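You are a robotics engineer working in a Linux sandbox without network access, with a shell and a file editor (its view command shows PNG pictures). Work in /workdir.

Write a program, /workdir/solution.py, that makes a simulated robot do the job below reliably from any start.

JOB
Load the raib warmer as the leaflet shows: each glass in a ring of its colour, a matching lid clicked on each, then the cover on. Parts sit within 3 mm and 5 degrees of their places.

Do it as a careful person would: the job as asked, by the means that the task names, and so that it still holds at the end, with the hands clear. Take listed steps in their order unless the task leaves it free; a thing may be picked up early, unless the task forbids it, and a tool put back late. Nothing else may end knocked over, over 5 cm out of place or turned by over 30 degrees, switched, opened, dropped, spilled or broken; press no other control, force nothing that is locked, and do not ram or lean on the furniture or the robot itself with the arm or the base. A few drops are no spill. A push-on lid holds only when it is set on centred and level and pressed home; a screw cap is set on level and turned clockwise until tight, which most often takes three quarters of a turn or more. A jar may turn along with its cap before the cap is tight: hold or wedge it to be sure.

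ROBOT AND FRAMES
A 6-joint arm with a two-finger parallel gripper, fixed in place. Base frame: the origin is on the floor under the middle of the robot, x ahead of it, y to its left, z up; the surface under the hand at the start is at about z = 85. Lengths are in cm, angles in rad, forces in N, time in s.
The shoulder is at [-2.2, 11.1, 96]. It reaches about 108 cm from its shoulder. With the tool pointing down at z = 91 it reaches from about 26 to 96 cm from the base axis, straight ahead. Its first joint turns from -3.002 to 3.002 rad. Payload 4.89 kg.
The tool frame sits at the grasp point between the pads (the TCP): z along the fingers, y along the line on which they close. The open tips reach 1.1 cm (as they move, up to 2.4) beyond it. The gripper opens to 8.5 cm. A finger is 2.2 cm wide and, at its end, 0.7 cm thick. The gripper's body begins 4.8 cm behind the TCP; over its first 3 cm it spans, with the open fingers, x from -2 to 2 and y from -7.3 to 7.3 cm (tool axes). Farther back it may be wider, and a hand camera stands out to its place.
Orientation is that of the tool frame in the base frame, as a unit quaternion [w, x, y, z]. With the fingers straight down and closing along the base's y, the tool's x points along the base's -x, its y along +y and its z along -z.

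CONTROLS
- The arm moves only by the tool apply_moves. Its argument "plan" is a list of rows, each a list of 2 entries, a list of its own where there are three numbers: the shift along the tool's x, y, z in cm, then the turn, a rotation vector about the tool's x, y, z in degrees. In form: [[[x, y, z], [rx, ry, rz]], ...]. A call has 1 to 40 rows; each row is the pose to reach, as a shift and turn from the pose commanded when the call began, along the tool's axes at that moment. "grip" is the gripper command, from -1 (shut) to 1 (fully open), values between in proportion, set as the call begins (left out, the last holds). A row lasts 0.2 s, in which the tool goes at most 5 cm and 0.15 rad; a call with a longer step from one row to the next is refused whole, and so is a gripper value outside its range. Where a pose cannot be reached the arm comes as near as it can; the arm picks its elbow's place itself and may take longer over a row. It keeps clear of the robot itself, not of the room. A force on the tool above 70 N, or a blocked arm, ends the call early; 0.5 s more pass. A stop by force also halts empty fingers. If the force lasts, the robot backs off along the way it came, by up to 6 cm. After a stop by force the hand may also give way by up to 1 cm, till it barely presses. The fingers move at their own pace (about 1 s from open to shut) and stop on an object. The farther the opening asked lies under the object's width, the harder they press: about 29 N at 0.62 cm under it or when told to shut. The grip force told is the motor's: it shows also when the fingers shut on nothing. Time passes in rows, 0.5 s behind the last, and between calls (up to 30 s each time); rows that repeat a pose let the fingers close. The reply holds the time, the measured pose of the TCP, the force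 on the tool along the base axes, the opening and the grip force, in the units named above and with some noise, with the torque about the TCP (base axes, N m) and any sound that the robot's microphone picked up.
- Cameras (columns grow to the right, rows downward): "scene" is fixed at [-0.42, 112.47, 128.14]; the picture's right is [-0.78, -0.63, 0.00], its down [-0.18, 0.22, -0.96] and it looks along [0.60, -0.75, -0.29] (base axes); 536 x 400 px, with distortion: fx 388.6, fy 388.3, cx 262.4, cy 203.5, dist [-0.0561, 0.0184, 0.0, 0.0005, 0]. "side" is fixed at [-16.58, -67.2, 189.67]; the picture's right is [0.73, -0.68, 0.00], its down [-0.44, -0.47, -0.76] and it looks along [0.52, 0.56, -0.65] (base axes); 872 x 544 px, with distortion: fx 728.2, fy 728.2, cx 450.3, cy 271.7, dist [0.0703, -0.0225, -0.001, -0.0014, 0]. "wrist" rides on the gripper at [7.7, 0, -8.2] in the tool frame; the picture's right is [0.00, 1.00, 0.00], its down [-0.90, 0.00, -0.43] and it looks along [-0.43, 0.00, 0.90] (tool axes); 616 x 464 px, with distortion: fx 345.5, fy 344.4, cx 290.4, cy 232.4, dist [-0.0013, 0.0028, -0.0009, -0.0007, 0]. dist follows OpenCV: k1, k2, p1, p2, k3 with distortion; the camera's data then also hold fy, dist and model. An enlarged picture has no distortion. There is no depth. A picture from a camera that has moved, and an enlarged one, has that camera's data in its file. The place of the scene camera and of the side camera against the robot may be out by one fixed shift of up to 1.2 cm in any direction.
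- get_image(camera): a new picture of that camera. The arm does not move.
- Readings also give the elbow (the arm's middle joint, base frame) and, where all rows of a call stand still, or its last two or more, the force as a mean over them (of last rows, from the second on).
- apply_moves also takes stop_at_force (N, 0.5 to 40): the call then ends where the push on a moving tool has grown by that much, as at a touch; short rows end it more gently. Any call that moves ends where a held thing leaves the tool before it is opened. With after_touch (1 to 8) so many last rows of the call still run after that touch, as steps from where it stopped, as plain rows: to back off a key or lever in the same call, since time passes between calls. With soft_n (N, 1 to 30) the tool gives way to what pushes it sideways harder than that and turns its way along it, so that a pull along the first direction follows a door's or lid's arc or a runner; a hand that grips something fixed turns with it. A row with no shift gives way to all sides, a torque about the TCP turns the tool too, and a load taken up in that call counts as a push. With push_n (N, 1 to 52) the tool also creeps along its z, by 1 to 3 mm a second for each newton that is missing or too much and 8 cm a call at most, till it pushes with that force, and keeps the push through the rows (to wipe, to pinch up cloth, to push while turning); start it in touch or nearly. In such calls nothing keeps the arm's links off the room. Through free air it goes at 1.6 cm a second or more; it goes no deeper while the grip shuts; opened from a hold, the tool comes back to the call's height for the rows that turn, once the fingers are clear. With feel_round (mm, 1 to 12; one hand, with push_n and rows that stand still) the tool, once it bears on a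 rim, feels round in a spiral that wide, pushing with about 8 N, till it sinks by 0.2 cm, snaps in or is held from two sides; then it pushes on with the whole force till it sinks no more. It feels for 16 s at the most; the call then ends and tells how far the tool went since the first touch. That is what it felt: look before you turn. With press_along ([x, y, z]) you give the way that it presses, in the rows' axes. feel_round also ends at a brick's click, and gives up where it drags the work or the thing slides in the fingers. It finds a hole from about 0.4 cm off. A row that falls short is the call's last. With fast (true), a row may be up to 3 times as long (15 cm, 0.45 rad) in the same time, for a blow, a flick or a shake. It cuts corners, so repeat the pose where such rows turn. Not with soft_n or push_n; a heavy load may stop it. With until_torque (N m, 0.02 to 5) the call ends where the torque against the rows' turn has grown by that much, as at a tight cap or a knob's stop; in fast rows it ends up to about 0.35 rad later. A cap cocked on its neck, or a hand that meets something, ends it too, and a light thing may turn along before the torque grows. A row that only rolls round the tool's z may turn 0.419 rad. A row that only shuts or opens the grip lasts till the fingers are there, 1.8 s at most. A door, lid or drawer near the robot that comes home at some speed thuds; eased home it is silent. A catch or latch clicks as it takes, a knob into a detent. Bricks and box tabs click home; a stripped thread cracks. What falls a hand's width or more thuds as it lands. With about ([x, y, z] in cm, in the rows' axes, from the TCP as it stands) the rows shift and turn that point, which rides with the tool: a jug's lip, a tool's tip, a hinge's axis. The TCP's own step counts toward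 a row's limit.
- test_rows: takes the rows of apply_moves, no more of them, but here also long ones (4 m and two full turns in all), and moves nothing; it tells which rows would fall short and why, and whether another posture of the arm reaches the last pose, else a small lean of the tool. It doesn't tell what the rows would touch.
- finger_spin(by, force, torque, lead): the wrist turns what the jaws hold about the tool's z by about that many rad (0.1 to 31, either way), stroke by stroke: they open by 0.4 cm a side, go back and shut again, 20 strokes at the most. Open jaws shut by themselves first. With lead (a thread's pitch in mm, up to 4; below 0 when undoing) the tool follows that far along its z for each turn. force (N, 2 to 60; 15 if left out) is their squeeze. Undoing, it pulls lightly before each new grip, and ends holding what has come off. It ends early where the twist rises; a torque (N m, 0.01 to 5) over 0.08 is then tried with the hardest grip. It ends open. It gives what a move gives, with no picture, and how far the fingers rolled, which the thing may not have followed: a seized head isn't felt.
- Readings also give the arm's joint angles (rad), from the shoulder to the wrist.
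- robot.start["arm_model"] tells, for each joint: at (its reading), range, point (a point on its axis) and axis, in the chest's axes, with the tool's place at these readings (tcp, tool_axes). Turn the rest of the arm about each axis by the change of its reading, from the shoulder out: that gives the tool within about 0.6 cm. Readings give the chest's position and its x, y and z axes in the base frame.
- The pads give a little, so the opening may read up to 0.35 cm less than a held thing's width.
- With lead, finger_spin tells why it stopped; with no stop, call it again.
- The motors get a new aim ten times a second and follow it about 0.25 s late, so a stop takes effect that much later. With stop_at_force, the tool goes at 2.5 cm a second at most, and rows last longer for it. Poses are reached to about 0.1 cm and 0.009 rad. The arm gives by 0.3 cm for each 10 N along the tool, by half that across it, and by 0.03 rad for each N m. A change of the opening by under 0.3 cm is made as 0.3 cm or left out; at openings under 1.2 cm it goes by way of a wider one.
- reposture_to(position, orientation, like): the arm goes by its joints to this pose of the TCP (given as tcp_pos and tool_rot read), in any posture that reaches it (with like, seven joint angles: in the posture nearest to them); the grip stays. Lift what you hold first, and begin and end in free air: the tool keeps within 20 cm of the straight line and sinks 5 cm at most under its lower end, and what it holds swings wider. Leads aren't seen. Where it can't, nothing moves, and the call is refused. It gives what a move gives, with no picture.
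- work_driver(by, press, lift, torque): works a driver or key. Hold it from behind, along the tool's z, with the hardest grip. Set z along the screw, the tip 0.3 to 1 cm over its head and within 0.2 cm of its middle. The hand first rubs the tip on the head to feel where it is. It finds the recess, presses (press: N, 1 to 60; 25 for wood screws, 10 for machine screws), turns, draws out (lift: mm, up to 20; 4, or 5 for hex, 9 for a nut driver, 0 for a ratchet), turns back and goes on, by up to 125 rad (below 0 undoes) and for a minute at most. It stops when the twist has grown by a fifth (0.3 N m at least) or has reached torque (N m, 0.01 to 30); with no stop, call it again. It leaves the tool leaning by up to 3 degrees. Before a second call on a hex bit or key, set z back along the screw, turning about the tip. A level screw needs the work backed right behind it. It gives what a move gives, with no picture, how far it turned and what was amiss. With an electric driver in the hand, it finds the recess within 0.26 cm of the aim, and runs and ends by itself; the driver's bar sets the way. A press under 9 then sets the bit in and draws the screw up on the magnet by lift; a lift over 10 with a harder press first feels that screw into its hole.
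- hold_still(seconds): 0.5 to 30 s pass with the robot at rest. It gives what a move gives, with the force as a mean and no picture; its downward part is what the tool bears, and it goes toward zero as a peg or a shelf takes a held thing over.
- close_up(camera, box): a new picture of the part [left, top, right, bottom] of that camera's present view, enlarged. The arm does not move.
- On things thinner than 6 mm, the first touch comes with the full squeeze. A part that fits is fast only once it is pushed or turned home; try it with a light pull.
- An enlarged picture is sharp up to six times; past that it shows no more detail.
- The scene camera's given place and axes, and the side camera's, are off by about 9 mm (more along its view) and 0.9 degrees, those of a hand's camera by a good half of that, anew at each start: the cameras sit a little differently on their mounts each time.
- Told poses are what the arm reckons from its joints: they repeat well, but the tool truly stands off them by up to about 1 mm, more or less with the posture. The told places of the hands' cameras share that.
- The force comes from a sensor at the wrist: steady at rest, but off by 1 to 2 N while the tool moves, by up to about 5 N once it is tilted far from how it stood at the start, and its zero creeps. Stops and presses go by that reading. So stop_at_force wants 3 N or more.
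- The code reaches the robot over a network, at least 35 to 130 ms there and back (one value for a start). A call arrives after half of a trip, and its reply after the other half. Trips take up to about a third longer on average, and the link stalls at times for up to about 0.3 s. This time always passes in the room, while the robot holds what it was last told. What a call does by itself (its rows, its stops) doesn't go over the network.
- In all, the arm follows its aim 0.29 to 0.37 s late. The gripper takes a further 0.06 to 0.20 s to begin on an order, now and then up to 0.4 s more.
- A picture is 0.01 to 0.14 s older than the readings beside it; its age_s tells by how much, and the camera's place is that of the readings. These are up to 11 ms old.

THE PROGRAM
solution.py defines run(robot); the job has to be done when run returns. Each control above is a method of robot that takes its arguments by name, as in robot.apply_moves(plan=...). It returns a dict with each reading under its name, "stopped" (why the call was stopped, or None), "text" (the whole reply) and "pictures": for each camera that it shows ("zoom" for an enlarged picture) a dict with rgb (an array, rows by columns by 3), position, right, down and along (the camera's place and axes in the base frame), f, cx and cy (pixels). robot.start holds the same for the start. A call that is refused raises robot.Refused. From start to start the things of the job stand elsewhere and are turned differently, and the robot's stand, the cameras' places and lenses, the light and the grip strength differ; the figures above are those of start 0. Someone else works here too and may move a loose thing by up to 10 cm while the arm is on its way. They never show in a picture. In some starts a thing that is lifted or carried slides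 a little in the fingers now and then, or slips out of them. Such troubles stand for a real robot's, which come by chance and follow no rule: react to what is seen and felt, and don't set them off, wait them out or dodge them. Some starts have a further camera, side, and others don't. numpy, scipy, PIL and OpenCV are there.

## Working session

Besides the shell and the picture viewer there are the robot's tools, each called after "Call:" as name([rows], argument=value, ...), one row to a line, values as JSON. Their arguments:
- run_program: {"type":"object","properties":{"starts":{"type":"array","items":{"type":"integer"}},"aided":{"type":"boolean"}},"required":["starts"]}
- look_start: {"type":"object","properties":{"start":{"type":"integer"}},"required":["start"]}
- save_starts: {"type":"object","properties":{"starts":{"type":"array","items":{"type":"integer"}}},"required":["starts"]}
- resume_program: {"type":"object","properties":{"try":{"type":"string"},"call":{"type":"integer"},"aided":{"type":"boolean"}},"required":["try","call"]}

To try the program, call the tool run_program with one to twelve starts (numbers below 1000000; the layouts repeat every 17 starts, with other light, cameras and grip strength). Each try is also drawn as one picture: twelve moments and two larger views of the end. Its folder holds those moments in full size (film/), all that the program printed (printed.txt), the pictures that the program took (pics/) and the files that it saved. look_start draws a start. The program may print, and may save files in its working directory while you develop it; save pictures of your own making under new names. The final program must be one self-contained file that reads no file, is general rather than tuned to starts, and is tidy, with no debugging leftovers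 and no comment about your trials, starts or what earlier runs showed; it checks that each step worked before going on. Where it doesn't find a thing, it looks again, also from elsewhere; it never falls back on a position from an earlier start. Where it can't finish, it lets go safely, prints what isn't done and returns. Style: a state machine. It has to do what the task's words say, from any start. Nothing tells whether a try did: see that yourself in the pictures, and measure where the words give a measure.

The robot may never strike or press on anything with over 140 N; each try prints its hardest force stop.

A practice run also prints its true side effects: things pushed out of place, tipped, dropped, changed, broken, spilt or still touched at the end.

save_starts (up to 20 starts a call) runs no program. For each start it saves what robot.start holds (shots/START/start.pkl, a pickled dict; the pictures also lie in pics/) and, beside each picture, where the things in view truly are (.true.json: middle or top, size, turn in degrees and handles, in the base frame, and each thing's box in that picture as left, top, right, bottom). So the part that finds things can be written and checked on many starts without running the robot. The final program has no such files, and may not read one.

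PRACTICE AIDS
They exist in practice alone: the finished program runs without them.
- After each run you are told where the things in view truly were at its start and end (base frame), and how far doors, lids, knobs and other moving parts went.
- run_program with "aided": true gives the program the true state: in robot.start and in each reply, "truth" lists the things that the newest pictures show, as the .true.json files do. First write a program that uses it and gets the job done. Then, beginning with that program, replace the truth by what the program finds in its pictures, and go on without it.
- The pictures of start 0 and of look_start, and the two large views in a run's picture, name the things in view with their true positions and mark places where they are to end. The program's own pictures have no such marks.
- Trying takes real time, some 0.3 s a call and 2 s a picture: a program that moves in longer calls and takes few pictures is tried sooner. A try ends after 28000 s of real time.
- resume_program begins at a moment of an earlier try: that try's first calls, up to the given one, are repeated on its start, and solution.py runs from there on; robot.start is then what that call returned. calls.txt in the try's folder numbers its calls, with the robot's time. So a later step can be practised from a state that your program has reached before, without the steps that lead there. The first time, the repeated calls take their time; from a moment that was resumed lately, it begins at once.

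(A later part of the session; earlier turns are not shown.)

```bash
cd /workdir; cat src/c_vision.py
```

```text
# ---------------------------------------------------------------- pictures

def sample(image, pixels, outside=np.nan):
    pixels = pixels.astype(np.float32)
    return cv2.remap(image, pixels[..., 0], pixels[..., 1], cv2.INTER_LINEAR,
                     borderMode=cv2.BORDER_CONSTANT, borderValue=(outside,) * 4)


def told_pose(picture):
    u, _, vt = np.linalg.svd(np.array([picture['right'], picture['down'], picture['along']], float).T)
    return Pose(np.array(picture['position'], float), u @ vt)


class View:
    """A picture of the hand's camera with what the hand hides set to NaN."""

    def __init__(self, picture, mount, tool, gap):
        self.told = told_pose(picture)
        self.focal = np.array([picture['f'], picture.get('fy', picture['f'])], float)
        self.centre = np.array([picture['cx'], picture['cy']], float)
        self.distortion = np.array(picture.get('dist', np.zeros(5)), float)
        self.whole = cv2.GaussianBlur(np.asarray(picture['rgb'], np.float32), (0, 0), 0.7) + 8
        self.tool, self.gap = tool, gap
        self.set_mount(mount)

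    def set_mount(self, mount):
        """Corrects the told place of the camera by a shift and a turn in its own axes."""
        self.camera = self.told @ Pose(mount[:3], turn(mount[3:]))
        self.image = self.whole.copy()
        for box in hand_boxes(self.gap)[:7]:
            self.hide(self.tool.apply(box_points(box, 99)))

    def without(self, things):
        """This view with the things hidden too."""
        view = copy.copy(self)
        view.image = self.image.copy()
        for thing in things:
            view.hide(rim_points(thing))
        return view

    def hide(self, points):
        hull = cv2.convexHull(np.int32(self.project(points)))
        mask = np.zeros(self.image.shape[:2], np.uint8)
        cv2.fillConvexPoly(mask, hull, 1)
        self.image[cv2.dilate(mask, np.ones((5, 5), np.uint8)) > 0] = np.nan

    def project(self, points):
        q = self.camera.local(points)
        depth = np.maximum(q[..., 2], 0.5)
        x, y = q[..., 0] / depth, q[..., 1] / depth
        k1, k2, p1, p2, k3 = self.distortion
        r2 = np.minimum(x * x + y * y, 3)
        k = 1 + r2 * (k1 + r2 * (k2 + r2 * k3))
        return np.stack([x * k + 2 * p1 * x * y + p2 * (r2 + 2 * x * x),
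                         y * k + p1 * (r2 + 2 * y * y) + 2 * p2 * x * y], -1) * self.focal + self.centre

    def colours_at(self, points):
        """Log RGB at the given places."""
        return np.log(sample(self.image, self.project(np.atleast_2d(points))[None])[0])

    def shows(self, point):
        return bool(np.isfinite(self.colours_at(point)).all())

    def carried_to(self, point, z):
        """Where the line of sight through a point meets the level z."""
        sight = point - self.camera.position
        return self.camera.position + sight * (z - self.camera.position[2]) / sight[2]

    def from_above(self, z, cell, reach=45.0):
        """The picture laid out on the level z: its log RGB, and the place of each of them."""
        middle = self.carried_to(self.camera.apply(np.array([0.0, -0.15, 1.0])), z)
        steps = np.arange(-reach, reach, cell)
        x, y = np.meshgrid(middle[0] + steps, middle[1] + steps)
        places = np.dstack([x, y, np.full_like(x, z)])
        return np.log(sample(self.image, self.project(places))), places


# ---------------------------------------------------------------- outlines

def arc(eye, radius, height, side='all', step=0.4, slack=0.0):
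    """Outline rows of a circle: all of it, or its side near to or far from the eye."""
    count = int(2 * np.pi * radius / step)
    angles = (np.arange(count) + 0.5) * 2 * np.pi / count - np.pi
    near = np.cos(angles) * np.hypot(eye[0], eye[1]) > radius
    angles = bearing(eye) + {'all': angles, 'near': angles[near], 'far': angles[~near]}[side]
    cos, sin, zero = np.cos(angles), np.sin(angles), np.zeros(len(angles))
    return np.column_stack([radius * cos, radius * sin, height + zero, -sin, cos, zero, zero, slack + zero])


def flanks(eye, radius, low, high, step=0.4, slack=0.0):
    """Outline rows of the two straight sides of a cylinder's silhouette."""
    distance = np.hypot(eye[0], eye[1])
    return np.array([[*at_height(radius * heading(bearing(eye) + side * np.arccos(radius / distance)), z), 0, 0, side, 0, slack]
                     for side in (-1, 1) for z in np.arange(low + step / 2, high, step) if distance > radius]).reshape(-1, 8)


def drum(eye, radius, low, high):
    """The edges of a solid cylinder that the eye sees."""
    return [arc(eye, radius, high, 'all' if eye[2] > high else 'near'),
            arc(eye, radius, low, 'all' if eye[2] < low else 'near'), flanks(eye, radius, low, high)]


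def ring_centre(index):
    """The foot of a ring in the warmer's frame: 0 to 5 go round from a green one, 6 is the middle."""
    return (RING_PITCH if index < 6 else 0.0) * heading(index * np.pi / 3) + UP * WARMER_FLOOR


def ring_colour(index):
    return 'white' if index == 6 else ('green', 'pink')[index % 2]


def moved(rows, by, sense=0):
    return rows + [*by, 0, 0, 0, sense, 0]


def glass_edges(eye, upright):
    """The edges of a glass: its clear wall and lip, and the filling behind them."""
    slant = angle_between(eye - UP * 6.2, UP)
    if upright and slant < 1.35 and np.linalg.norm(eye) < 18:
        return [arc(eye, 1.92, 6.2, 'near', 0.25), arc(eye, 1.92, 5.7, 'far', 0.25), arc(eye, 2.08, 6.2),
                flanks(eye, 2.21, 0.3, 5.0, slack=0.1), arc(eye, 2.1, 0.3, 'near', 0.2, 0.02),
                arc(eye, 2.28, 0.03, 'near', 0.2, 0.02)]
    if upright and slant < 0.9:
        mouth = np.interp(eye[2], [16, 30], [1.92, 2.03])  # from afar, the lip's two edges blur into one
        return [arc(eye, mouth, 6.2, 'near', 0.25), arc(eye, 1.92, 5.7, 'far', 0.25), arc(eye, 2.08, 6.2, 'far'),
                arc(eye, 2.25, 0.0, 'near'), flanks(eye, 2.28, 0.0, 5.0)]
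    foot, mouth = ('all' if in_sight else 'near' for in_sight in (eye[2] < 0, eye[2] > 6.2))
    return [flanks(eye, 2.21, 0.3, 5.0, slack=0.1), flanks(eye, 2.0, 5.4, 5.9, 0.17, 0.1), arc(eye, 2.2, 0.15, foot, slack=0.14),
            arc(eye, 1.92, 5.72, mouth, slack=0.04), arc(eye, 2.04, 6.2, mouth, slack=0.06)]


def outline(view, kind, pose):
    """The edges of a part that the view has, in the part's frame, as rows of point, tangent, sense and slack.

    The sense is +1 or -1 where the inside is known to be redder or greener than the outside, else 0.
    The slack is how far off the point the edge may show.
    """
    eye = pose.local(view.camera.position)
    if kind == 'warmer':
        edges = [arc(eye, 11.55, WARMER_RIM, step=0.8)]
        for index in range(6):
            centre = at_height(ring_centre(index), 0)
            edges += [moved(arc(eye - centre, RING_RADIUS, height, side), centre, index % 2 * 2 - 1)
                      for height, side in ((RING_TOP, 'far'), (WARMER_FLOOR, 'near'))]
    elif kind == 'glass':
        edges = glass_edges(eye, pose.axis[2] > 0.5)
    elif kind == 'lid':
        edges = drum(eye, 2.48, 0.0, 1.27) + [arc(eye, HOLLOW_RADIUS, 0.0)] * bool(eye[2] < 0)
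    elif kind == 'lids':
        edges = [moved(arc(eye - centre, 2.48, LID_SEAT + 1.27), centre) for centre in map(ring_centre, range(7))]
    elif kind == 'hollow':
        edges = [arc(eye, HOLLOW_RADIUS, 0.0 if eye[2] < 0 else 1.27)]
    else:
        edges = [arc(eye, 1.63, 10.03, step=0.15), arc(eye, 10.95, 0.0, 'near', 0.8),
                 arc(eye, 10.95, 0.65, 'far', 0.8), arc(eye, 10.6, 0.65, 'near', 0.8), arc(eye, 10.6, 0.0, 'far', 0.8)]
    return np.vstack(edges)


def shrunk(values, by):
    return np.sign(values) * np.maximum(np.abs(values) - by, 0)


def pictured(view, pose, rows):
    """The points of an outline, their pixels, and the ways along and across the outline in the picture."""
    points = pose.apply(rows[:, :3])
    pixels = view.project(points)
    along = view.project(pose.apply(rows[:, :3] + 0.01 * rows[:, 3:6])) - pixels
    along /= np.linalg.norm(along, axis=1, keepdims=True) + 1e-9
    return points, pixels, along, np.column_stack([-along[:, 1], along[:, 0]])


def scan(view, things, reach):
    """The things, each shifted sideways to where its outline meets the most edges, the best first."""
    smooth = cv2.GaussianBlur(np.log(view.image), (0, 0), 1.2)
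    down, right = np.gradient(smooth, axis=(0, 1))
    slopes = np.dstack([(a * b).sum(2) for a, b in ((right, right), (right, down), (down, down))])
    steps = np.arange(-reach, reach + 0.01, 0.35)
    shifts = np.array([[x, y, 0.0] for x in steps for y in steps if np.hypot(x, y) < reach])
    rated = []
    for thing in things:
        points, _, _, across = pictured(view, thing.pose, outline(view, thing.kind, thing.pose))
        weights = np.column_stack([across[:, 0] ** 2, 2 * across.prod(1), across[:, 1] ** 2])
        strength = np.sqrt(np.abs((sample(slopes, view.project(points + shifts[:, None])) * weights).sum(2)))
        merits = np.nan_to_num(strength / (strength + 0.03), nan=0.3).mean(1)
        rated.append((merits.max(), replace(thing, pose=thing.pose.shifted(shifts[merits.argmax()]))))
    return [thing for _, thing in sorted(rated, key=lambda pair: -pair[0])]


def match_edges(view, kind, pose, reach):
    """Looks across the part's outline for edges in the picture, about reach cm to either side.

    Gives, for each point of the outline in view, the point, the shift of it that moves its image
    across the outline by one pixel (as a gradient), the pixels to the edge and the edge's strength.
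    """
    rows = outline(view, kind, pose)
    points, pixels, along, across = pictured(view, pose, rows)
    q = view.camera.local(points)
    scale = view.focal[0] / np.maximum(q[:, 2], 1.0)
    spread, slack = max(reach * np.median(scale), 1.0), rows[:, 7] * scale
    width = np.ceil(2 * spread + np.median(slack))
    steps = np.arange(-width - 1.5, width + 1.6, 0.5)
    line = pixels[:, None] + steps[None, :, None] * across[:, None]
    profile = sum(sample(view.image, line + side * along[:, None]) for side in (-1.2, 0.0, 1.2)) / 3
    brightness = np.nan_to_num(profile, nan=100.0).mean((1, 2), keepdims=True)
    drop = (profile[:, :-4] - profile[:, 4:]) / brightness
    strength = np.where(rows[:, 6:7] == 0, np.linalg.norm(drop, axis=2), rows[:, 6:7] * (drop[..., 0] - drop[..., 1]))
    seen = np.isfinite(strength[:, strength.shape[1] // 2])
    strength = np.maximum(np.nan_to_num(strength, nan=9.0), 0)
    before, here, after = strength[:, :-2], strength[:, 1:-1], strength[:, 2:]
    offsets = steps[3:-3]
    peak = (here >= before) & (here > after) & (here < 9.0)
    merit = peak * here / (here + 0.2) * np.exp(-0.5 * (shrunk(offsets, slack[:, None]) / spread) ** 2)
    best = (np.arange(len(rows)), merit.argmax(1))
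    bend = np.minimum(before[best] - 2 * here[best] + after[best], -1e-6)
    offset = shrunk(offsets[best[1]] + 0.25 * np.clip((before[best] - after[best]) / bend, -1, 1), slack)
    depth_term = -(across * q[:, :2]).sum(1) / np.maximum(q[:, 2], 1.0)
    gradient = scale[:, None] * np.column_stack([across, depth_term]) @ view.camera.axes.T
    return points[seen], gradient[seen], offset[seen], (here[best] * peak[best])[seen]


def edge_support(view, kind, pose):
    """The share of the outline that lies on edges of the picture; NaN if too little is in view."""
    _, gradient, offset, strength = match_edges(view, kind, pose, 0.05)
    if len(offset) < (0.15 if kind in ('warmer', 'lids') else 0.4) * len(outline(view, kind, pose)):
        return np.nan
    tolerance = np.maximum(1.0, 0.07 * np.linalg.norm(gradient, axis=1))
    return float(np.mean((np.abs(offset) < tolerance) * np.clip((strength - 0.03) / 0.05, 0, 1)))


def freedoms(shifts=(), turns=()):
    """The ways in which a fit may move a part, each as long as it is likely to go."""
    return np.array([[*shift, 0, 0, 0] for shift in shifts] + [[0, 0, 0, *way] for way in turns], float)


def edge_equations(view, kind, pose, reach):
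    """Weighted linear equations for the shift and the turn that bring the outline onto the edges."""
    points, gradient, offset, strength = match_edges(view, kind, pose, reach)
    spread = np.maximum(0.6 * reach * np.linalg.norm(gradient, axis=1), 0.6)
    weight = np.sqrt(np.clip((strength - 0.02) / 0.1, 0, 1) / (1 + (offset / spread) ** 2)) / (3 * spread)
    return points, gradient * weight[:, None], offset * weight


def fit(thing, views, ways, reaches=(0.5, 0.4, 0.3, 0.2, 0.12, 0.08, 0.05, 0.05)):
    """The thing, moved in the given ways so that its outline lies on the edges in the views."""
    start, pivot = thing.pose, thing.middle
    amounts, pose = np.zeros(len(ways)), thing.pose
    for reach in reaches:
        rows, targets = [np.eye(len(ways))], [-amounts]
        for view in views:
            points, gradient, offset = edge_equations(view, thing.kind, pose, reach)
            arm = points - pivot - (amounts @ ways)[:3]
            rows.append(np.hstack([gradient, np.cross(arm, gradient)]) @ ways.T)
            targets.append(offset)
        amounts = amounts + np.linalg.lstsq(np.vstack(rows), np.concatenate(targets), rcond=None)[0]
        motion = amounts @ ways
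        spin = turn(motion[3:])
        pose = Pose(pivot + motion[:3] + spin @ (start.position - pivot), spin @ start.axes)
    return replace(thing, pose=pose)


# ---------------------------------------------------------------- the warmer

def spot_warmer(view, counter):
    """The warmer by the pattern of its green and pink rings, or None."""
    cell = 0.3
    colours, places = view.from_above(counter + BOARD_THICKNESS + RING_TOP, cell)
    red, green, blue = np.nan_to_num(colours).transpose(2, 0, 1)
    tints = [np.clip((np.minimum(green - red, green - blue) - 0.05) / 0.2, 0, 1),
             np.clip(np.minimum(red - green - 0.3, 4 * (blue - green + 0.05)) / 0.3, 0, 1)]
    radius = np.hypot(*np.meshgrid(np.arange(-12, 13) * cell, np.arange(-12, 13) * cell))
    wall, hole = np.abs(radius - 2.55) < 0.4, radius < 1.0
    rings = [np.clip(cv2.filter2D(tint, -1, wall / wall.sum() - 0.7 * hole / hole.sum()), 0, 0.5) for tint in tints]
    best, found = 1.6, None
    for yaw in np.radians(np.arange(0, 120, 3)):
        shifts = [np.round(-RING_PITCH * heading(yaw + index * np.pi / 3) / cell).astype(int) for index in range(6)]
        votes = sum(np.roll(rings[index % 2], (dy, dx), (0, 1)) for index, (dx, dy, _) in enumerate(shifts))
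        if votes.max() > best:
            best = votes.max()
            found = Thing('warmer', Pose(places.reshape(-1, 3)[votes.argmax()] - UP * RING_TOP, turn(UP * yaw)))
    return found


def ring_tops(pose):
    return pose.apply(np.array([at_height(ring_centre(index), RING_TOP) for index in range(6)]))


def calibrate(views, spotted, pose, ahead):
    """The camera's mount and the warmer that explain the rings in all views at once.

    The fit begins on the pixels at which rings were spotted, with the camera held so far ahead of its told place.
    """
    mount, expected = np.zeros(6), np.array([0, 0, ahead, 0, 0, 0, 0, 0, pose.position[2], 0])
    for reach in (None, None, None, 0.4, 0.4, 0.3, 0.3, 0.3, 0.2, 0.2, 0.15, 0.1, 0.08, 0.05, 0.05):
        spread = np.array([1.0, 1.0, 3.0 if reach else 0.01, 0.02, 0.02, 0.02, 99.0, 99.0, 0.5, 9.0])
        rows, targets = [np.diag(1 / spread)], [(expected - np.r_[mount, 0, 0, pose.position[2], 0]) / spread]
        for view in views if reach else spotted:
            view.set_mount(mount)
            if reach:
                points, gradient, offset = edge_equations(view, 'warmer', pose, reach)
            else:
                points = ring_tops(pose)
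                miss = min((np.roll(spotted[view], by, 0) - view.project(points) for by in (0, 2, 4)), key=np.linalg.norm)
                slopes = np.stack([view.project(points + 0.01 * way) - view.project(points) for way in np.eye(3)], -1)
                points, gradient, offset = points.repeat(2, 0), slopes.reshape(-1, 3) / 0.03, miss.ravel() / 3
            rows.append(np.hstack([-gradient @ view.told.axes,
                                   -np.cross(points - view.camera.position, gradient) @ view.told.axes,
                                   gradient, np.cross(points - pose.position, gradient)[:, 2:]]))
            targets.append(offset)
        step = np.linalg.lstsq(np.vstack(rows), np.concatenate(targets), rcond=None)[0]
        mount, pose = mount + step[:6], Pose(pose.position + step[6:9], turn(UP * step[9]) @ pose.axes)
    return mount, Thing('warmer', pose, support=mean_support(views, 'warmer', pose))
```

```bash
cd /workdir; cat src/d_find.py
```

```text
# ---------------------------------------------------------------- the counter and the board

PAINT_LEEWAY = 0.08


def tints(colours):
    """Log RGB as redness, blueness and brightness."""
    red, green, blue = np.moveaxis(colours, -1, 0)
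    return red - green, blue - green, green


def counter_colour(views):
    """The log RGB of the grey counter, against which all colours are told."""
    colours = np.log(np.vstack([view.image[::4, ::4].reshape(-1, 3) for view in views]))
    red, blue, bright = tints(colours)
    return np.median(colours[(np.abs(red - 0.1) < 0.14) & (np.abs(blue + 0.13) < 0.13) & (bright > 4.6)], axis=0)


def best_run(values):
    """The sum, first index and end of the stretch of the values with the greatest sum."""
    sums = np.r_[0, np.cumsum(values - 0.01)]
    gains = sums - np.minimum.accumulate(sums)
    end = int(gains.argmax())
    return gains[end], int(sums[:end + 1].argmin()), end


class Ground:
    """A map of where the pictures showed bare counter, the wooden board, or something else."""
    CELL = 0.5

    def __init__(self, warmer, white):
        self.white, self.leeway = white, PAINT_LEEWAY
        self.counter = warmer.pose.position[2] - BOARD_THICKNESS
        self.centre = at_height(warmer.pose.position, self.counter)
        steps = np.arange(-75, 75, self.CELL)
        x, y = np.meshgrid(steps, steps)
        self.places = np.dstack([x, y, 0 * x]) + self.centre
        self.seen, self.wood, self.bare = (np.zeros(x.shape) for _ in range(3))
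        self.board, self.board_half = None, None

    def add(self, view):
        sight = self.places - view.camera.position
        steep = np.hypot(sight[..., 0], sight[..., 1]) < -1.2 * sight[..., 2]
        red, blue, bright = tints(np.log(sample(view.image, view.project(self.places))) - self.white)
        self.seen += steep & np.isfinite(red)
        self.bare += steep & (np.hypot(red, blue) < 0.09) & (np.abs(bright + 0.15) < 0.45)
        red, blue, bright = tints(np.log(sample(view.image, view.project(self.places + UP * BOARD_THICKNESS))) - self.white)
        self.wood += steep & (np.abs(red - 0.24) < 0.13) & (np.abs(blue + 0.35) < 0.15) & (bright > -1.1)

    def fit_board(self):
        """Fits the rectangle of the board; its x axis runs along it, its y axis away from the robot."""
        offsets = self.places - self.centre
        under_warmer = np.hypot(offsets[..., 0], offsets[..., 1]) < SIZE['warmer'][0] + 1
        used = (self.wood + self.bare > 0) & ~under_warmer
        points, votes = offsets[used], np.where(self.wood[used] >= self.bare[used], 1.0, -0.5)

        def stretch(direction, chosen):
            bins = np.round((points[chosen] @ direction + 110) / 0.25).astype(int)
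            total, first, end = best_run(np.bincount(bins, votes[chosen], 880))
            return total, (first - 0.5) * 0.25 - 110, (end - 0.5) * 0.25 - 110

        def strip(yaw):
            across = heading(yaw + np.pi / 2)
            return stretch(across, np.abs(points @ across) < 24)

        yaw = max(np.radians(np.arange(0, 180, 3)), key=lambda angle: strip(angle)[0])
        yaw = max(yaw + np.radians(np.arange(-3, 3, 0.2)), key=lambda angle: strip(angle)[0])
        yaw += np.pi * (heading(yaw + np.pi / 2) @ self.centre < 0)
        _, right, left = strip(yaw)
        sideways = points @ heading(yaw + np.pi / 2)
        _, back, front = stretch(heading(yaw), (sideways > right) & (sideways < left))
        self.board = Pose(self.centre, turn(UP * yaw)) @ Pose(np.array([back + front, right + left, 0]) / 2, np.eye(3))
        self.board_half = np.array([front - back, left - right]) / 2

    def off_board(self, points):
        """How far points lie outside the board's rectangle; below zero on it."""
        return (np.abs(self.board.local(points)[..., :2]) - self.board_half).max(-1)

    def near_edge(self, point, within):
        return abs(self.off_board(point)) < within

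    def behind(self, points):
        """How far points reach into the room behind the board, where tall things stand."""
        points = self.board.local(points)
        return (points[..., 1] - self.board_half[1] - np.interp(points[..., 2], [20, 32], [0, 11])).max()

    def surveyed(self, points):
        """Which points lie over the board or over the strip of counter in front of it."""
        along, across, _ = self.board.local(points).T
        return (np.abs(along) < self.board_half[0]) & (across < self.board_half[1]) & (across > -self.board_half[1] - 22)

    def level(self, point):
        return self.counter + (BOARD_THICKNESS if self.off_board(point) < 0 else 0.0)


# ---------------------------------------------------------------- finding the parts

# Log RGB against the counter: of a part's top, and of a filling behind its glass wall.
PAINT = {('glass', 'white'): (0.42, 0.42, 0.40), ('glass', 'pink'): (0.43, 0.12, 0.23),
         ('glass', 'green'): (0.18, 0.31, -0.02), ('wall', 'white'): (0.3, 0.3, 0.29),
         ('wall', 'pink'): (0.27, 0.06, 0.14), ('wall', 'green'): (0.1, 0.22, 0.03),
         ('lid', 'white'): (0.40, 0.41, 0.43), ('lid', 'pink'): (0.33, -0.5, -0.1),
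         ('lid', 'green'): (-0.7, -0.05, -0.56), ('cover', ''): (-0.45, -0.3, -0.18)}
SIDEWAYS = np.eye(3)[:2]
# Shares of an outline that lie on edges, from which on a part counts as seen, as likely and as sure.
SEEN, LIKELY, SURE = 0.5, 0.6, 0.7


def face(thing):
    """Which face of the part shows its colour from above, and points on it."""
    if thing.kind == 'glass' and thing.lying:
        return 'wall', thing.pose.apply(np.outer(np.linspace(1.5, 4.5, 9), UP)) + UP * 1.5
    radius, height = {'glass': (1.0, 5.7), 'lid': (1.5, 1.3), 'cover': (0.9, 10.1)}[thing.kind]
    return thing.kind, thing.pose.apply(np.array([at_height(radius * heading(angle), height) for angle in np.arange(9) * 0.7]))


def paint_misfits(colour, white):
    """How unlike each paint a colour is, allowing for shade, sheen and overexposure, which sets in sooner near the corners."""
    ranges = np.arange(-0.9, 0.75, 0.05), np.arange(0, 0.5, 0.06), np.arange(0, 0.16, 0.05)
    gain, sheen, sooner = (values.reshape(-1, 1) for values in np.meshgrid(*ranges))
    unlikely = (0.06 * np.abs(gain) + 0.08 * sheen + 0.1 * sooner)[:, 0]
    misfits = {}
    for key, paint in PAINT.items():
        shown = np.minimum(white + gain + np.log((1 - sheen) * np.exp(paint) + sheen * 1.3), np.log(263) - sooner)
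        misfits[key] = np.min(np.linalg.norm(shown - colour, axis=1) + unlikely)
    return misfits


def paint_of(thing, views, white):
    """The colour's name that suits the thing best in these views, and its misfit.

    The views' misfits add up, so that those in which glare makes all paints alike have little say.
    """
    shown, points = face(thing)
    colours = [view.colours_at(points) for view in views]
    rated = [paint_misfits(np.nanmedian(c, axis=0), white) for c in colours if np.isfinite(c[:, 0]).sum() > 3]
    if not rated:
        return '', np.inf
    names = [colour for kind, colour in PAINT if kind == shown]
    misfits = np.array([[each[shown, name] for each in rated] for name in names])
    best = np.minimum(misfits - misfits.min(0), 0.15).sum(1).argmin()
    return names[best], np.median(misfits[best])


def blobs(view, ground):
    """Places, on a level just over the counter, of even patches that stand out all round."""
    cell = 0.25
    colours, places = view.from_above(ground.counter + 4, cell, 36)
    red, blue, bright = tints(colours)
    image = np.dstack([red, blue, 0.6 * bright])
    hidden = np.isnan(red)
    filled = np.nan_to_num(image)
    disc = cv2.getStructuringElement(cv2.MORPH_ELLIPSE, (9, 9)).astype(np.float32)
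    smooth = cv2.GaussianBlur(filled, (0, 0), 0.8)
    mean = cv2.filter2D(smooth, -1, disc / disc.sum())
    unevenness = np.sqrt(np.abs(cv2.filter2D(smooth ** 2, -1, disc / disc.sum()) - mean ** 2).sum(2))
    smooth[hidden] = np.nan
    shifts = [np.round(3.2 * heading(angle) / cell).astype(int) for angle in np.arange(12) * np.pi / 6]
    contrasts = np.sort([np.linalg.norm(np.roll(smooth, shift[:2], (0, 1)) - mean, axis=2) for shift in shifts], axis=0)
    score = np.nan_to_num(contrasts[2] + 0 * contrasts[6]) / (unevenness + 0.04)
    score[cv2.dilate(np.uint8(hidden), np.uint8(disc)) > 0] = 0
    peaks = (score > 1.0) & (score == cv2.dilate(score, np.ones((13, 13), np.uint8)))
    return list(zip(score[peaks], places[peaks], cv2.medianBlur(np.nan_to_num(colours), 5)[peaks]))


def ways_of(thing):
    """How a fit may move a part that rests somewhere."""
    shifts = [*SIDEWAYS * 3.0, UP * 0.7]
    if thing.kind == 'lid':
        return freedoms(shifts, thing.pose.axes.T[:2] * 0.3)
    if thing.lying:
        return freedoms(shifts, [UP * 0.5, unit(np.cross(UP, thing.pose.axis)) * 0.05])
    return freedoms(shifts, SIDEWAYS * 0.02)


def mean_support(views, kind, pose):
    supports = np.array([edge_support(view, kind, pose) for view in views])
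    return float(np.nanmean(supports)) if np.isfinite(supports).any() else 0.0


def best_fit(thing, views, ways, tries, enough=0.85):
    """The fit that begins at the thing, or a clearly better one that begins shifted and turned by one of the tries."""
    fits = []
    for motion in [np.zeros(6), *tries, *-tries]:
        spin = turn(motion[3:])
        start = Pose(thing.middle + motion[:3] + spin @ (thing.pose.position - thing.middle), spin @ thing.pose.axes)
        fitted = fit(replace(thing, pose=start), views, ways, (0.3, 0.2, 0.15, 0.1, 0.07, 0.05, 0.05))
        fits.append(replace(fitted, support=mean_support(views, thing.kind, fitted.pose)))
        if fits[-1].support > enough:
            break
    return max(fits, key=lambda fitted: fitted.support + (1 - enough) / 3 * (fitted is fits[0]))


def right_way_round(thing, views):
    """The thing; a lid is turned over if the views show its hollow on the other side."""
    votes = [(edge_support(view, 'hollow', thing.pose) - 0.42) * np.sign(thing.pose.local(view.camera.position)[2])
             for view in views if thing.kind == 'lid']
    return thing.turned_over() if np.nansum(votes) > 0 else thing


def refine(thing, views, ground):
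    """The part's pose from these views; a part that stands flat on the ground is put exactly so."""
    if thing.kind == 'lid':
        tries = freedoms([thing.pose.axis * 0.4], thing.pose.axes.T[:2] * 0.3)
    elif thing.lying:
        tries = freedoms([thing.pose.axis * 0.5, UP * 0.4], [UP * 0.15])
    else:
        tries = freedoms(SIDEWAYS * 0.25)
    thing = best_fit(thing, views, ways_of(thing), tries)
    flat = replace(thing, pose=Pose(at_height(thing.middle, ground.level(thing.middle)), np.eye(3)))
    if abs(thing.pose.axis[2]) > 0.95 and abs(thing.middle[2] - flat.middle[2]) < 0.5:
        flat = flat.turned_over() if thing.pose.axis[2] < 0 else flat
        flat = best_fit(flat, views, freedoms(SIDEWAYS), freedoms(SIDEWAYS * 0.2))
        if flat.support > thing.support - 0.15:
            return flat
    return thing


def refine_both_ways(thing, views, ground):
    """As refine, for a part whose top may be at the other end."""
    starts = [thing, thing.turned_over()] if thing.lying or thing.kind == 'lid' else [thing]
    fits = [refine(start, views, ground) for start in starts]
    return right_way_round(max(fits, key=lambda fitted: fitted.support), views)


def middles(view, place, height, ground, perches):
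    """Where a point seen at the place may be, this high over a perch (its top and its radius), or else the ground."""
    if not perches:
        return [view.carried_to(place, ground.level(view.carried_to(place, ground.counter + height + 0.6)) + height)]
    perched = [(view.carried_to(place, top[2] + height), top, radius) for top, radius in perches]
    return [point for point, top, radius in perched if flat_distance(point, top) < radius]


def standing_guesses(kind, view, place, ground, perches):
    """Upright parts whose top would show at the place."""
    height = {'glass': 5.9, 'lid': 1.0, 'cover': 10.0}[kind]
    return [Thing(kind, Pose(point - UP * height, np.eye(3))) for point in middles(view, place, height, ground, perches)]


def tipped_guesses(kind, lying, view, place, ground, perches):
    """The parts on their side, or else leaning on something, that suit the edges round the place best."""
    if lying:
        height, axes = SIZE[kind][0], [heading(angle) for angle in np.arange(12) * np.pi / 12]
    else:
        height, axes = 1.0, [unit(UP + 0.45 * heading(angle)) for angle in np.arange(8) * np.pi / 4]
    guesses = [Thing(kind, Pose(point - SIZE[kind][1] / 2 * axis, frame_along(axis)))
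               for point in middles(view, place, height, ground, perches) for axis in axes]
    best = scan(view, guesses, 3.2)[:2] if guesses else []
    return best + [guess.turned_over() for guess in best if kind == 'glass']


def judge(thing, views, ground):
    """The thing with its colour, the views that show it and how well they do, less what speaks against it."""
    rated = [(edge_support(view, thing.kind, thing.pose), view) for view in views]
    rated = sorted((pair for pair in rated if np.isfinite(pair[0])), key=lambda pair: -pair[0])
    if not rated:
        return replace(thing, views=[], support=0.0)
    showing = [view for support, view in rated if support > 0.7 * rated[0][0]][:4]
    colour, misfit = paint_of(thing, showing, ground.white)
    astray = 0 if ground.surveyed(thing.middle) else max(ground.off_board(thing.middle) - 8, 0)
    doubt = 3 * max(misfit - ground.leeway, 0) + 0.1 * thing.lying + 0.08 * (len(rated) == 1) + 0.01 * astray
    return replace(thing, colour=colour, views=showing, support=float(np.mean([pair[0] for pair in rated[:3]]) - doubt))


def nearest_views(views, point, count=4):
    return sorted((view for view in views if view.shows(point)),
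                  key=lambda view: np.linalg.norm(view.camera.position - point))[:count]


def try_guesses(guesses, view, views, ground):
    """What becomes of the guesses that suit one view best, when they are fitted to the other views too."""
    rough = [judge(fit(guess, [view], ways_of(guess), (0.5, 0.4, 0.25, 0.12)), [view], ground) for guess in guesses]
    found = []
    for guess in sorted(rough, key=lambda thing: -thing.support)[:3]:
        if guess.support > 0.27 and not any(thing.support > SURE for thing in found):
            near = nearest_views(views, guess.middle)
            thing = judge(fit(guess, near, ways_of(guess)), near, ground)
            if thing.support > 0.4:
                found.append(judge(refine(thing, thing.views[:3], ground), near, ground))
    return found


def distinct(things):
    """The things, the best supported first, without those that take the room of a better one."""
    kept = []
    for thing in sorted(things, key=lambda thing: -thing.support):
        if all(np.linalg.norm(thing.top - other.top) > 3.0 and np.linalg.norm(thing.middle - other.middle) > 3.0
               for other in kept):
            kept.append(thing)
    return kept


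def find_things(views, ground, names, searched, possible, perches=(), on_edge=False):
    """The possible parts that the views show at the searched places; the search ends when all names are found.

    It looks on the perches if there are any, else on the ground; with on_edge, only for lids that stand on their edge.
    """
    found = []
    tippings = [('lid', 'lid', True)] if on_edge else [('wall', 'glass', True), ('lid', 'lid', False)]
    spots = [(score, place, colour, view) for view in views if names for score, place, colour in blobs(view, ground)]
    for _, place, colour, view in sorted(spots, key=lambda spot: -spot[0]):
        sure = [thing for thing in found if thing.support > SURE]
        missing = Counter(names) - Counter(thing.name for thing in sure)
        if not searched(place) or any(flat_distance(view.carried_to(place, point[2]), point) < 2.4 for thing in sure
                                      for point in (thing.top, thing.middle, thing.pose.position)):
            continue
        faces = {shown for (shown, paint), misfit in paint_misfits(colour, ground.white).items()
                 if misfit < ground.leeway + 0.08 and name_of('glass' if shown == 'wall' else shown, paint) in missing}
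        guesses = [guess for kind in SIZE if kind in faces and not on_edge
                   for guess in standing_guesses(kind, view, place, ground, perches)]
        new = try_guesses(filter(possible, guesses), view, views, ground)
        for shown, kind, lying in tippings:
            may_tip = lying or perches or ground.near_edge(place, 7)
            if shown in faces and may_tip and not any(thing.support > SURE for thing in new):
                guesses = tipped_guesses(kind, lying, view, place, ground, perches)
                new += try_guesses(filter(possible, guesses), view, views, ground)
        found = distinct(found + [thing for thing in new
                                  if thing.support > SEEN and searched(thing.middle) and possible(thing)])
    return found
```

```bash
cd /workdir; cat src/e_arm.py src/f_plan.py
```

```text
# ---------------------------------------------------------------- the arm

UPPER_ARM, FOREARM, SIDE_OFFSET, WRIST_LINK, TOOL_LENGTH = 42.5, 39.2, 13.3, 10.0, 24.2
SHORTEST_REACH, LONGEST_REACH, ROLL_LIMIT = 22.5, 80.6, 2.98
LINK_RADIUS = 4.5


class Trouble(Exception):
    """A step did not go as it should."""


class Arm:
    """Moves the tool, and knows which poses the arm reaches with its elbow up."""

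    def __init__(self, robot):
        self.robot = robot
        self.shoulder = np.array(robot.start['chest position'], float) + robot.start['arm_model']['point'][0]
        self.clicked = False
        self.take(robot.start)
        self.tool_from_camera = told_pose(robot.start['pictures']['wrist']).inverse() @ self.pose

    def take(self, reply):
        w, x, y, z = reply['tool_rot']
        self.pose = Pose(np.array(reply['tcp_pos'], float), Rotation.from_quat([x, y, z, w]).as_matrix())
        self.gap = reply['finger_gap']
        self.reply = reply
        self.clicked |= any(re.match('heard.*(snap|click)', line) for line in reply['text'].splitlines())

    def posture(self, pose):
        """First joint, distance and height of the forearm's end, and the wrist's pitch, swing and roll."""
        wrist = pose.position - TOOL_LENGTH * pose.axis - self.shoulder
        swivel = bearing(wrist) - np.arcsin(min(SIDE_OFFSET / np.hypot(wrist[0], wrist[1]), 1.0))
        ahead, left = heading(swivel), heading(swivel + np.pi / 2)
        link = unit(np.cross(pose.axis, left))
        end = wrist - WRIST_LINK * link
        roll = np.arctan2(pose.axes[:, 0] @ np.cross(link, pose.axis), -pose.axes[:, 0] @ link)
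        return np.array([swivel, end @ ahead, end[2], np.arctan2(link[2], link @ ahead),
                         angle_between(pose.axis, left), roll])

    def pose_of(self, posture):
        swivel, distance, height, pitch, swing, roll = posture
        ahead, left = heading(swivel), heading(swivel + np.pi / 2)
        link = np.cos(pitch) * ahead + np.sin(pitch) * UP
        axis = np.cos(swing) * left + np.sin(swing) * np.cross(left, link)
        x = np.sin(roll) * np.cross(link, axis) - np.cos(roll) * link
        wrist = self.shoulder + distance * ahead + height * UP + SIDE_OFFSET * left + WRIST_LINK * link
        return Pose(wrist + TOOL_LENGTH * axis, np.column_stack([x, np.cross(axis, x), axis]))

    def reaches(self, pose):
        _, distance, height, _, swing, roll = self.posture(pose)
        return (distance > SHORTEST_REACH and np.hypot(distance, height) < LONGEST_REACH and abs(roll) < ROLL_LIMIT
                and abs(swing - np.pi / 2) < 1.15)

    def within_reach(self, pose):
        """The pose, moved toward the robot or away from it as far as the arm's length asks."""
        swivel, distance, height = self.posture(pose)[:3]
        farthest = np.sqrt((LONGEST_REACH + 0.3) ** 2 - height ** 2)
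        return pose.shifted((np.clip(distance, SHORTEST_REACH - 0.3, farthest) - distance) * heading(swivel))

    def links(self, pose):
        """Centres of balls that fill the wrist and the forearm."""
        swivel, distance, height, pitch = self.posture(pose)[:4]
        ahead, left = heading(swivel), heading(swivel + np.pi / 2)
        link = np.cos(pitch) * ahead + np.sin(pitch) * UP
        span = np.hypot(distance, height)
        rise = np.arctan2(height, distance) + np.arccos(
            np.clip((span ** 2 + UPPER_ARM ** 2 - FOREARM ** 2) / (2 * span * UPPER_ARM), -1, 1))
        elbow = self.shoulder + UPPER_ARM * (np.cos(rise) * ahead + np.sin(rise) * UP)
        end = self.shoulder + distance * ahead + height * UP
        corner = end + SIDE_OFFSET * left
        return np.vstack([np.linspace(elbow, end, 10), np.linspace(end - 3 * left, corner, 5),
                          np.linspace(corner - 3 * link, corner + WRIST_LINK * link, 4),
                          np.linspace(corner + WRIST_LINK * link, pose.position - 16 * pose.axis, 3)])

    def follow(self, poses, **options):
        """Goes through the poses, with the rows cut to length. True if nothing stopped the tool."""
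        path = [self.pose]
        for pose in poses:
            step = path[-1].inverse() @ pose
            spin = Rotation.from_matrix(step.axes).as_rotvec()
            count = int(max(np.linalg.norm(step.position) / 4.2, np.linalg.norm(spin) / 0.13)) + 1
            path += [path[-1] @ Pose(step.position * share, turn(spin * share))
                     for share in np.arange(1, count + 1) / count]
        for first in range(1, len(path), 22):
            steps = [self.pose.inverse() @ pose for pose in path[first:first + 22]]
            plan = [[step.position.tolist(), Rotation.from_matrix(step.axes).as_rotvec(degrees=True).tolist()]
                    for step in steps]
            self.take(self.robot.apply_moves(plan=plan, **options))
            if self.reply['stopped']:
                return False
            if np.linalg.norm(path[first:first + 22][-1].position - self.pose.position) > 3:
                raise Trouble('the arm fell short of its way')
        return True

    def move(self, *poses, warily=False):
        """Goes through free air and comes to rest; warily, it stops at a light touch."""
        if not self.follow([*poses, poses[-1]], **({'stop_at_force': 7} if warily else {})):
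            raise Trouble(f"the arm was stopped ({self.reply['stopped']})")

    def rise(self, by):
        self.move(self.within_reach(self.pose.shifted(UP * by)))

    def feel_down(self, pose, force, gently):
        """Lowers the tool to the pose, the last cm of the way gently. True if it met something."""
        gently = min(gently, self.pose.position[2] - pose.position[2])
        heights = np.linspace(gently, 0, int(np.clip(gently / 0.15, 1, 17)) + 1)
        return not self.follow([pose.shifted(UP * height) for height in heights], stop_at_force=force)

    def feel_round(self, force):
        """Feels round for the opening on whose rim the held part bears, and pushes it in."""
        self.take(self.robot.apply_moves(plan=[[[0, 0, 0], [0, 0, 0]]] * 2, push_n=force, feel_round=4,
                                         press_along=(-UP @ self.pose.axes).tolist()))

    def way_to(self, goal):
        """Poses along the straight line to the goal, on which the wrist's joints turn evenly."""
        first, last = self.posture(self.pose), self.posture(goal)
        count = int(max(np.linalg.norm(goal.position - self.pose.position) / 3.5, np.abs(last - first)[3:].sum() / 0.11))
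        for share in np.linspace(0, 1, count + 2):
            position = self.pose.position + share * (goal.position - self.pose.position)
            posture = first + share * (last - first)
            posture[0] = self.posture(Pose(position, self.pose_of(posture).axes))[0]
            yield Pose(position, self.pose_of(posture).axes)

    def picture(self):
        """A picture of the hand's camera, whose place also tells where the tool has settled."""
        picture = self.robot.get_image(camera='wrist')['pictures']['wrist']
        self.pose = told_pose(picture) @ self.tool_from_camera
        return picture

    def set_gap(self, gap):
        self.take(self.robot.apply_moves(plan=[[[0, 0, 0], [0, 0, 0]]], grip=min(2 * gap / FULL_GAP - 1, 1.0)))


# ---------------------------------------------------------------- where the hand fits

GRIP_WIDTH = {'glass': 4.6, 'lid': 5.0, 'cover': 3.4}
HOVER, HEADROOM = 7.5, 1.7
# How much lower than it was taken a part may come to hang if it slides in the fingers, beyond the headroom.
SLIDE = {'glass': 1.2, 'lid': 0.0, 'cover': 0.0}
MOST_LEAN, MOST_SHORTFALL = 1.16, 1.5
# The greatest angles between the tool and a part's axis at which the part can go straight into its
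# place, at which it can be set down to end upright, and at which it can be set on its side.
PITCHES = {'glass': (0.45, 0.9), 'lid': (0.75, 1.9, 2.5), 'cover': (0.45, 0.7)}
# The tilts in degrees at which a part may be set down, the best first. From up to 55 a lid tips onto its foot.
PARKINGS = {'glass': (0, 90), 'lid': (0, 25, 45, 55, 92, 180), 'cover': (0,)}


def hand_points(gap):
    """Points on the fingers, and on the rest of the hand."""
    boxes = hand_boxes(gap)
    return (np.vstack([box_points(box, 0.8) for box in boxes[:6]]),
            np.vstack([box_points(box, 1.8) for box in boxes[6:]]))


def solids(things):
    """The things as cylinders: rows of foot, axis, radius and height."""
    return np.array([[*thing.pose.position, *thing.pose.axis, *size] for thing in things for size in drums(thing.kind)])


def drums(kind):
    radius, height = SIZE[kind]
    return [(radius, DOME_HEIGHT), (KNOB_RADIUS, height)] if kind == 'cover' else [(radius, height)]


def rim_points(thing):
    """Points round the foot and the top of a thing."""
    return thing.pose.apply(np.array([at_height(radius * heading(angle), z) for radius, height in drums(thing.kind)
                                      for z in (0, height) for angle in np.arange(16) * np.pi / 8]))


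def gap_to(points, cylinders):
    """The least distance from the points to the cylinders; below zero inside one."""
    offsets = points[:, None] - cylinders[:, :3]
    along = np.einsum('pcx,cx->pc', offsets, cylinders[:, 3:6])
    out = np.sqrt(np.abs(np.einsum('pcx,pcx->pc', offsets, offsets) - along ** 2)) - cylinders[:, 6]
    over = np.abs(along - cylinders[:, 7] / 2) - cylinders[:, 7] / 2
    return np.where((out > 0) & (over > 0), np.hypot(out, over), np.maximum(out, over)).min()


def grasps(thing):
    """Tool poses that take the thing across its axis, the fingers closing on a level line."""
    thing = thing.turned_over() if thing.pose.axis[2] < -0.7 else thing
    axis = thing.pose.axis
    level = unit(np.cross(UP, axis)) if thing.tilt > 0.03 else unit(np.cross(axis, [1.0, 0.0, 0.0]))
    base = Pose(thing.pose.position, np.column_stack([np.cross(level, axis), level, axis]))
    tip = tip_reach(GRIP_WIDTH[thing.kind])
    for pitch in np.radians(np.arange(-150, 151, 5)):
        axes = turn([0, pitch, 0]) @ DOWN
        if thing.kind == 'lid' and thing.tilt < 0.8:
            position = -axes @ [np.clip(-1.2 * pitch, -0.6, 0.6), 0, tip - 0.55]
            position[2] = 0.2 + tip * np.cos(pitch) + 1.1 * abs(np.sin(pitch))
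        else:
            height = {'glass': 4.25 - 0.4 * abs(pitch), 'lid': 0.65, 'cover': 9.3 + 0.5 * abs(pitch)}[thing.kind]
            position = UP * height - axes[:, 2] * (tip - 1.2)
        for spin in np.radians(np.arange(0, 360, 10)):
            tool = base @ Pose(np.zeros(3), turn(UP * spin)) @ Pose(position, axes)
            if abs(tool.axes[2, 1]) < 0.2 and angle_between(tool.axis, -UP) < MOST_LEAN:
                yield tool


def resting(kind, spot, tilt):
    """The pose of a part that touches the level of the spot, over it, tipped about the y axis."""
    radius, height = SIZE[kind]
    axes = turn([0.0, tilt, 0.0])
    return Pose(spot + UP * (radius * abs(np.sin(tilt)) + height / 2 * abs(np.cos(tilt))) - axes[:, 2] * height / 2, axes)


class Planner:
    """Chooses among tool poses the one that is in reach and keeps the hand and the arm clearest."""

    def __init__(self, arm, ground, things, gap):
        self.arm, self.ground = arm, ground
        self.cylinders = solids(things)
        self.fingers, self.body = hand_points(gap)

    def over_ground(self, points):
        height = points[:, 2] - self.ground.counter
        return np.minimum(height, np.maximum(self.ground.off_board(points), height - BOARD_THICKNESS)).min()

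    def shortfall(self, tool):
        """By how much the hand and the arm come nearer to something than they should."""
        fingers, body, links = tool.apply(self.fingers), tool.apply(self.body), self.arm.links(tool)
        room = [gap_to(fingers, self.cylinders) - 0.5, self.over_ground(fingers) - 0.2,
                gap_to(body, self.cylinders) - 1.0, self.over_ground(body) - 1.0,
                gap_to(links, self.cylinders) - LINK_RADIUS - 1.0, self.over_ground(links) - LINK_RADIUS - 1.0]
        return -sum(min(gap, 0) for gap in room)

    def overhang(self, tool):
        """How much farther than the work the hand reaches behind the board or past its ends, where other things stand."""
        points = tool.apply(np.vstack([self.fingers, self.body]))
        local, work = self.ground.board.local(points), self.ground.board.local(tool.position)
        past_ends = np.abs(local[:, 0]) - max(self.ground.board_half[0], abs(work[0]) + 2) - 0.3 * local[:, 2]
        return max(self.ground.behind(points) - max(self.ground.behind(tool.position) + 3.5, 0), past_ends.max(), 0)

    def best(self, options):
        """Of pairs of tool pose and cost, the best pose and its shortfall."""
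        least, choice = np.inf, (None, np.inf)
        for tool, cost in sorted(options, key=lambda option: option[1]):
            if cost >= least:
                break
            if self.arm.reaches(tool) and self.arm.reaches(tool.shifted(UP * 4)):
                shortfall = self.shortfall(tool)
                cost += 4 * shortfall + 0.4 * self.overhang(tool) + 0.1 * abs(self.arm.posture(tool)[5])
                if cost < least:
                    least, choice = cost, (tool, shortfall)
        return choice
```

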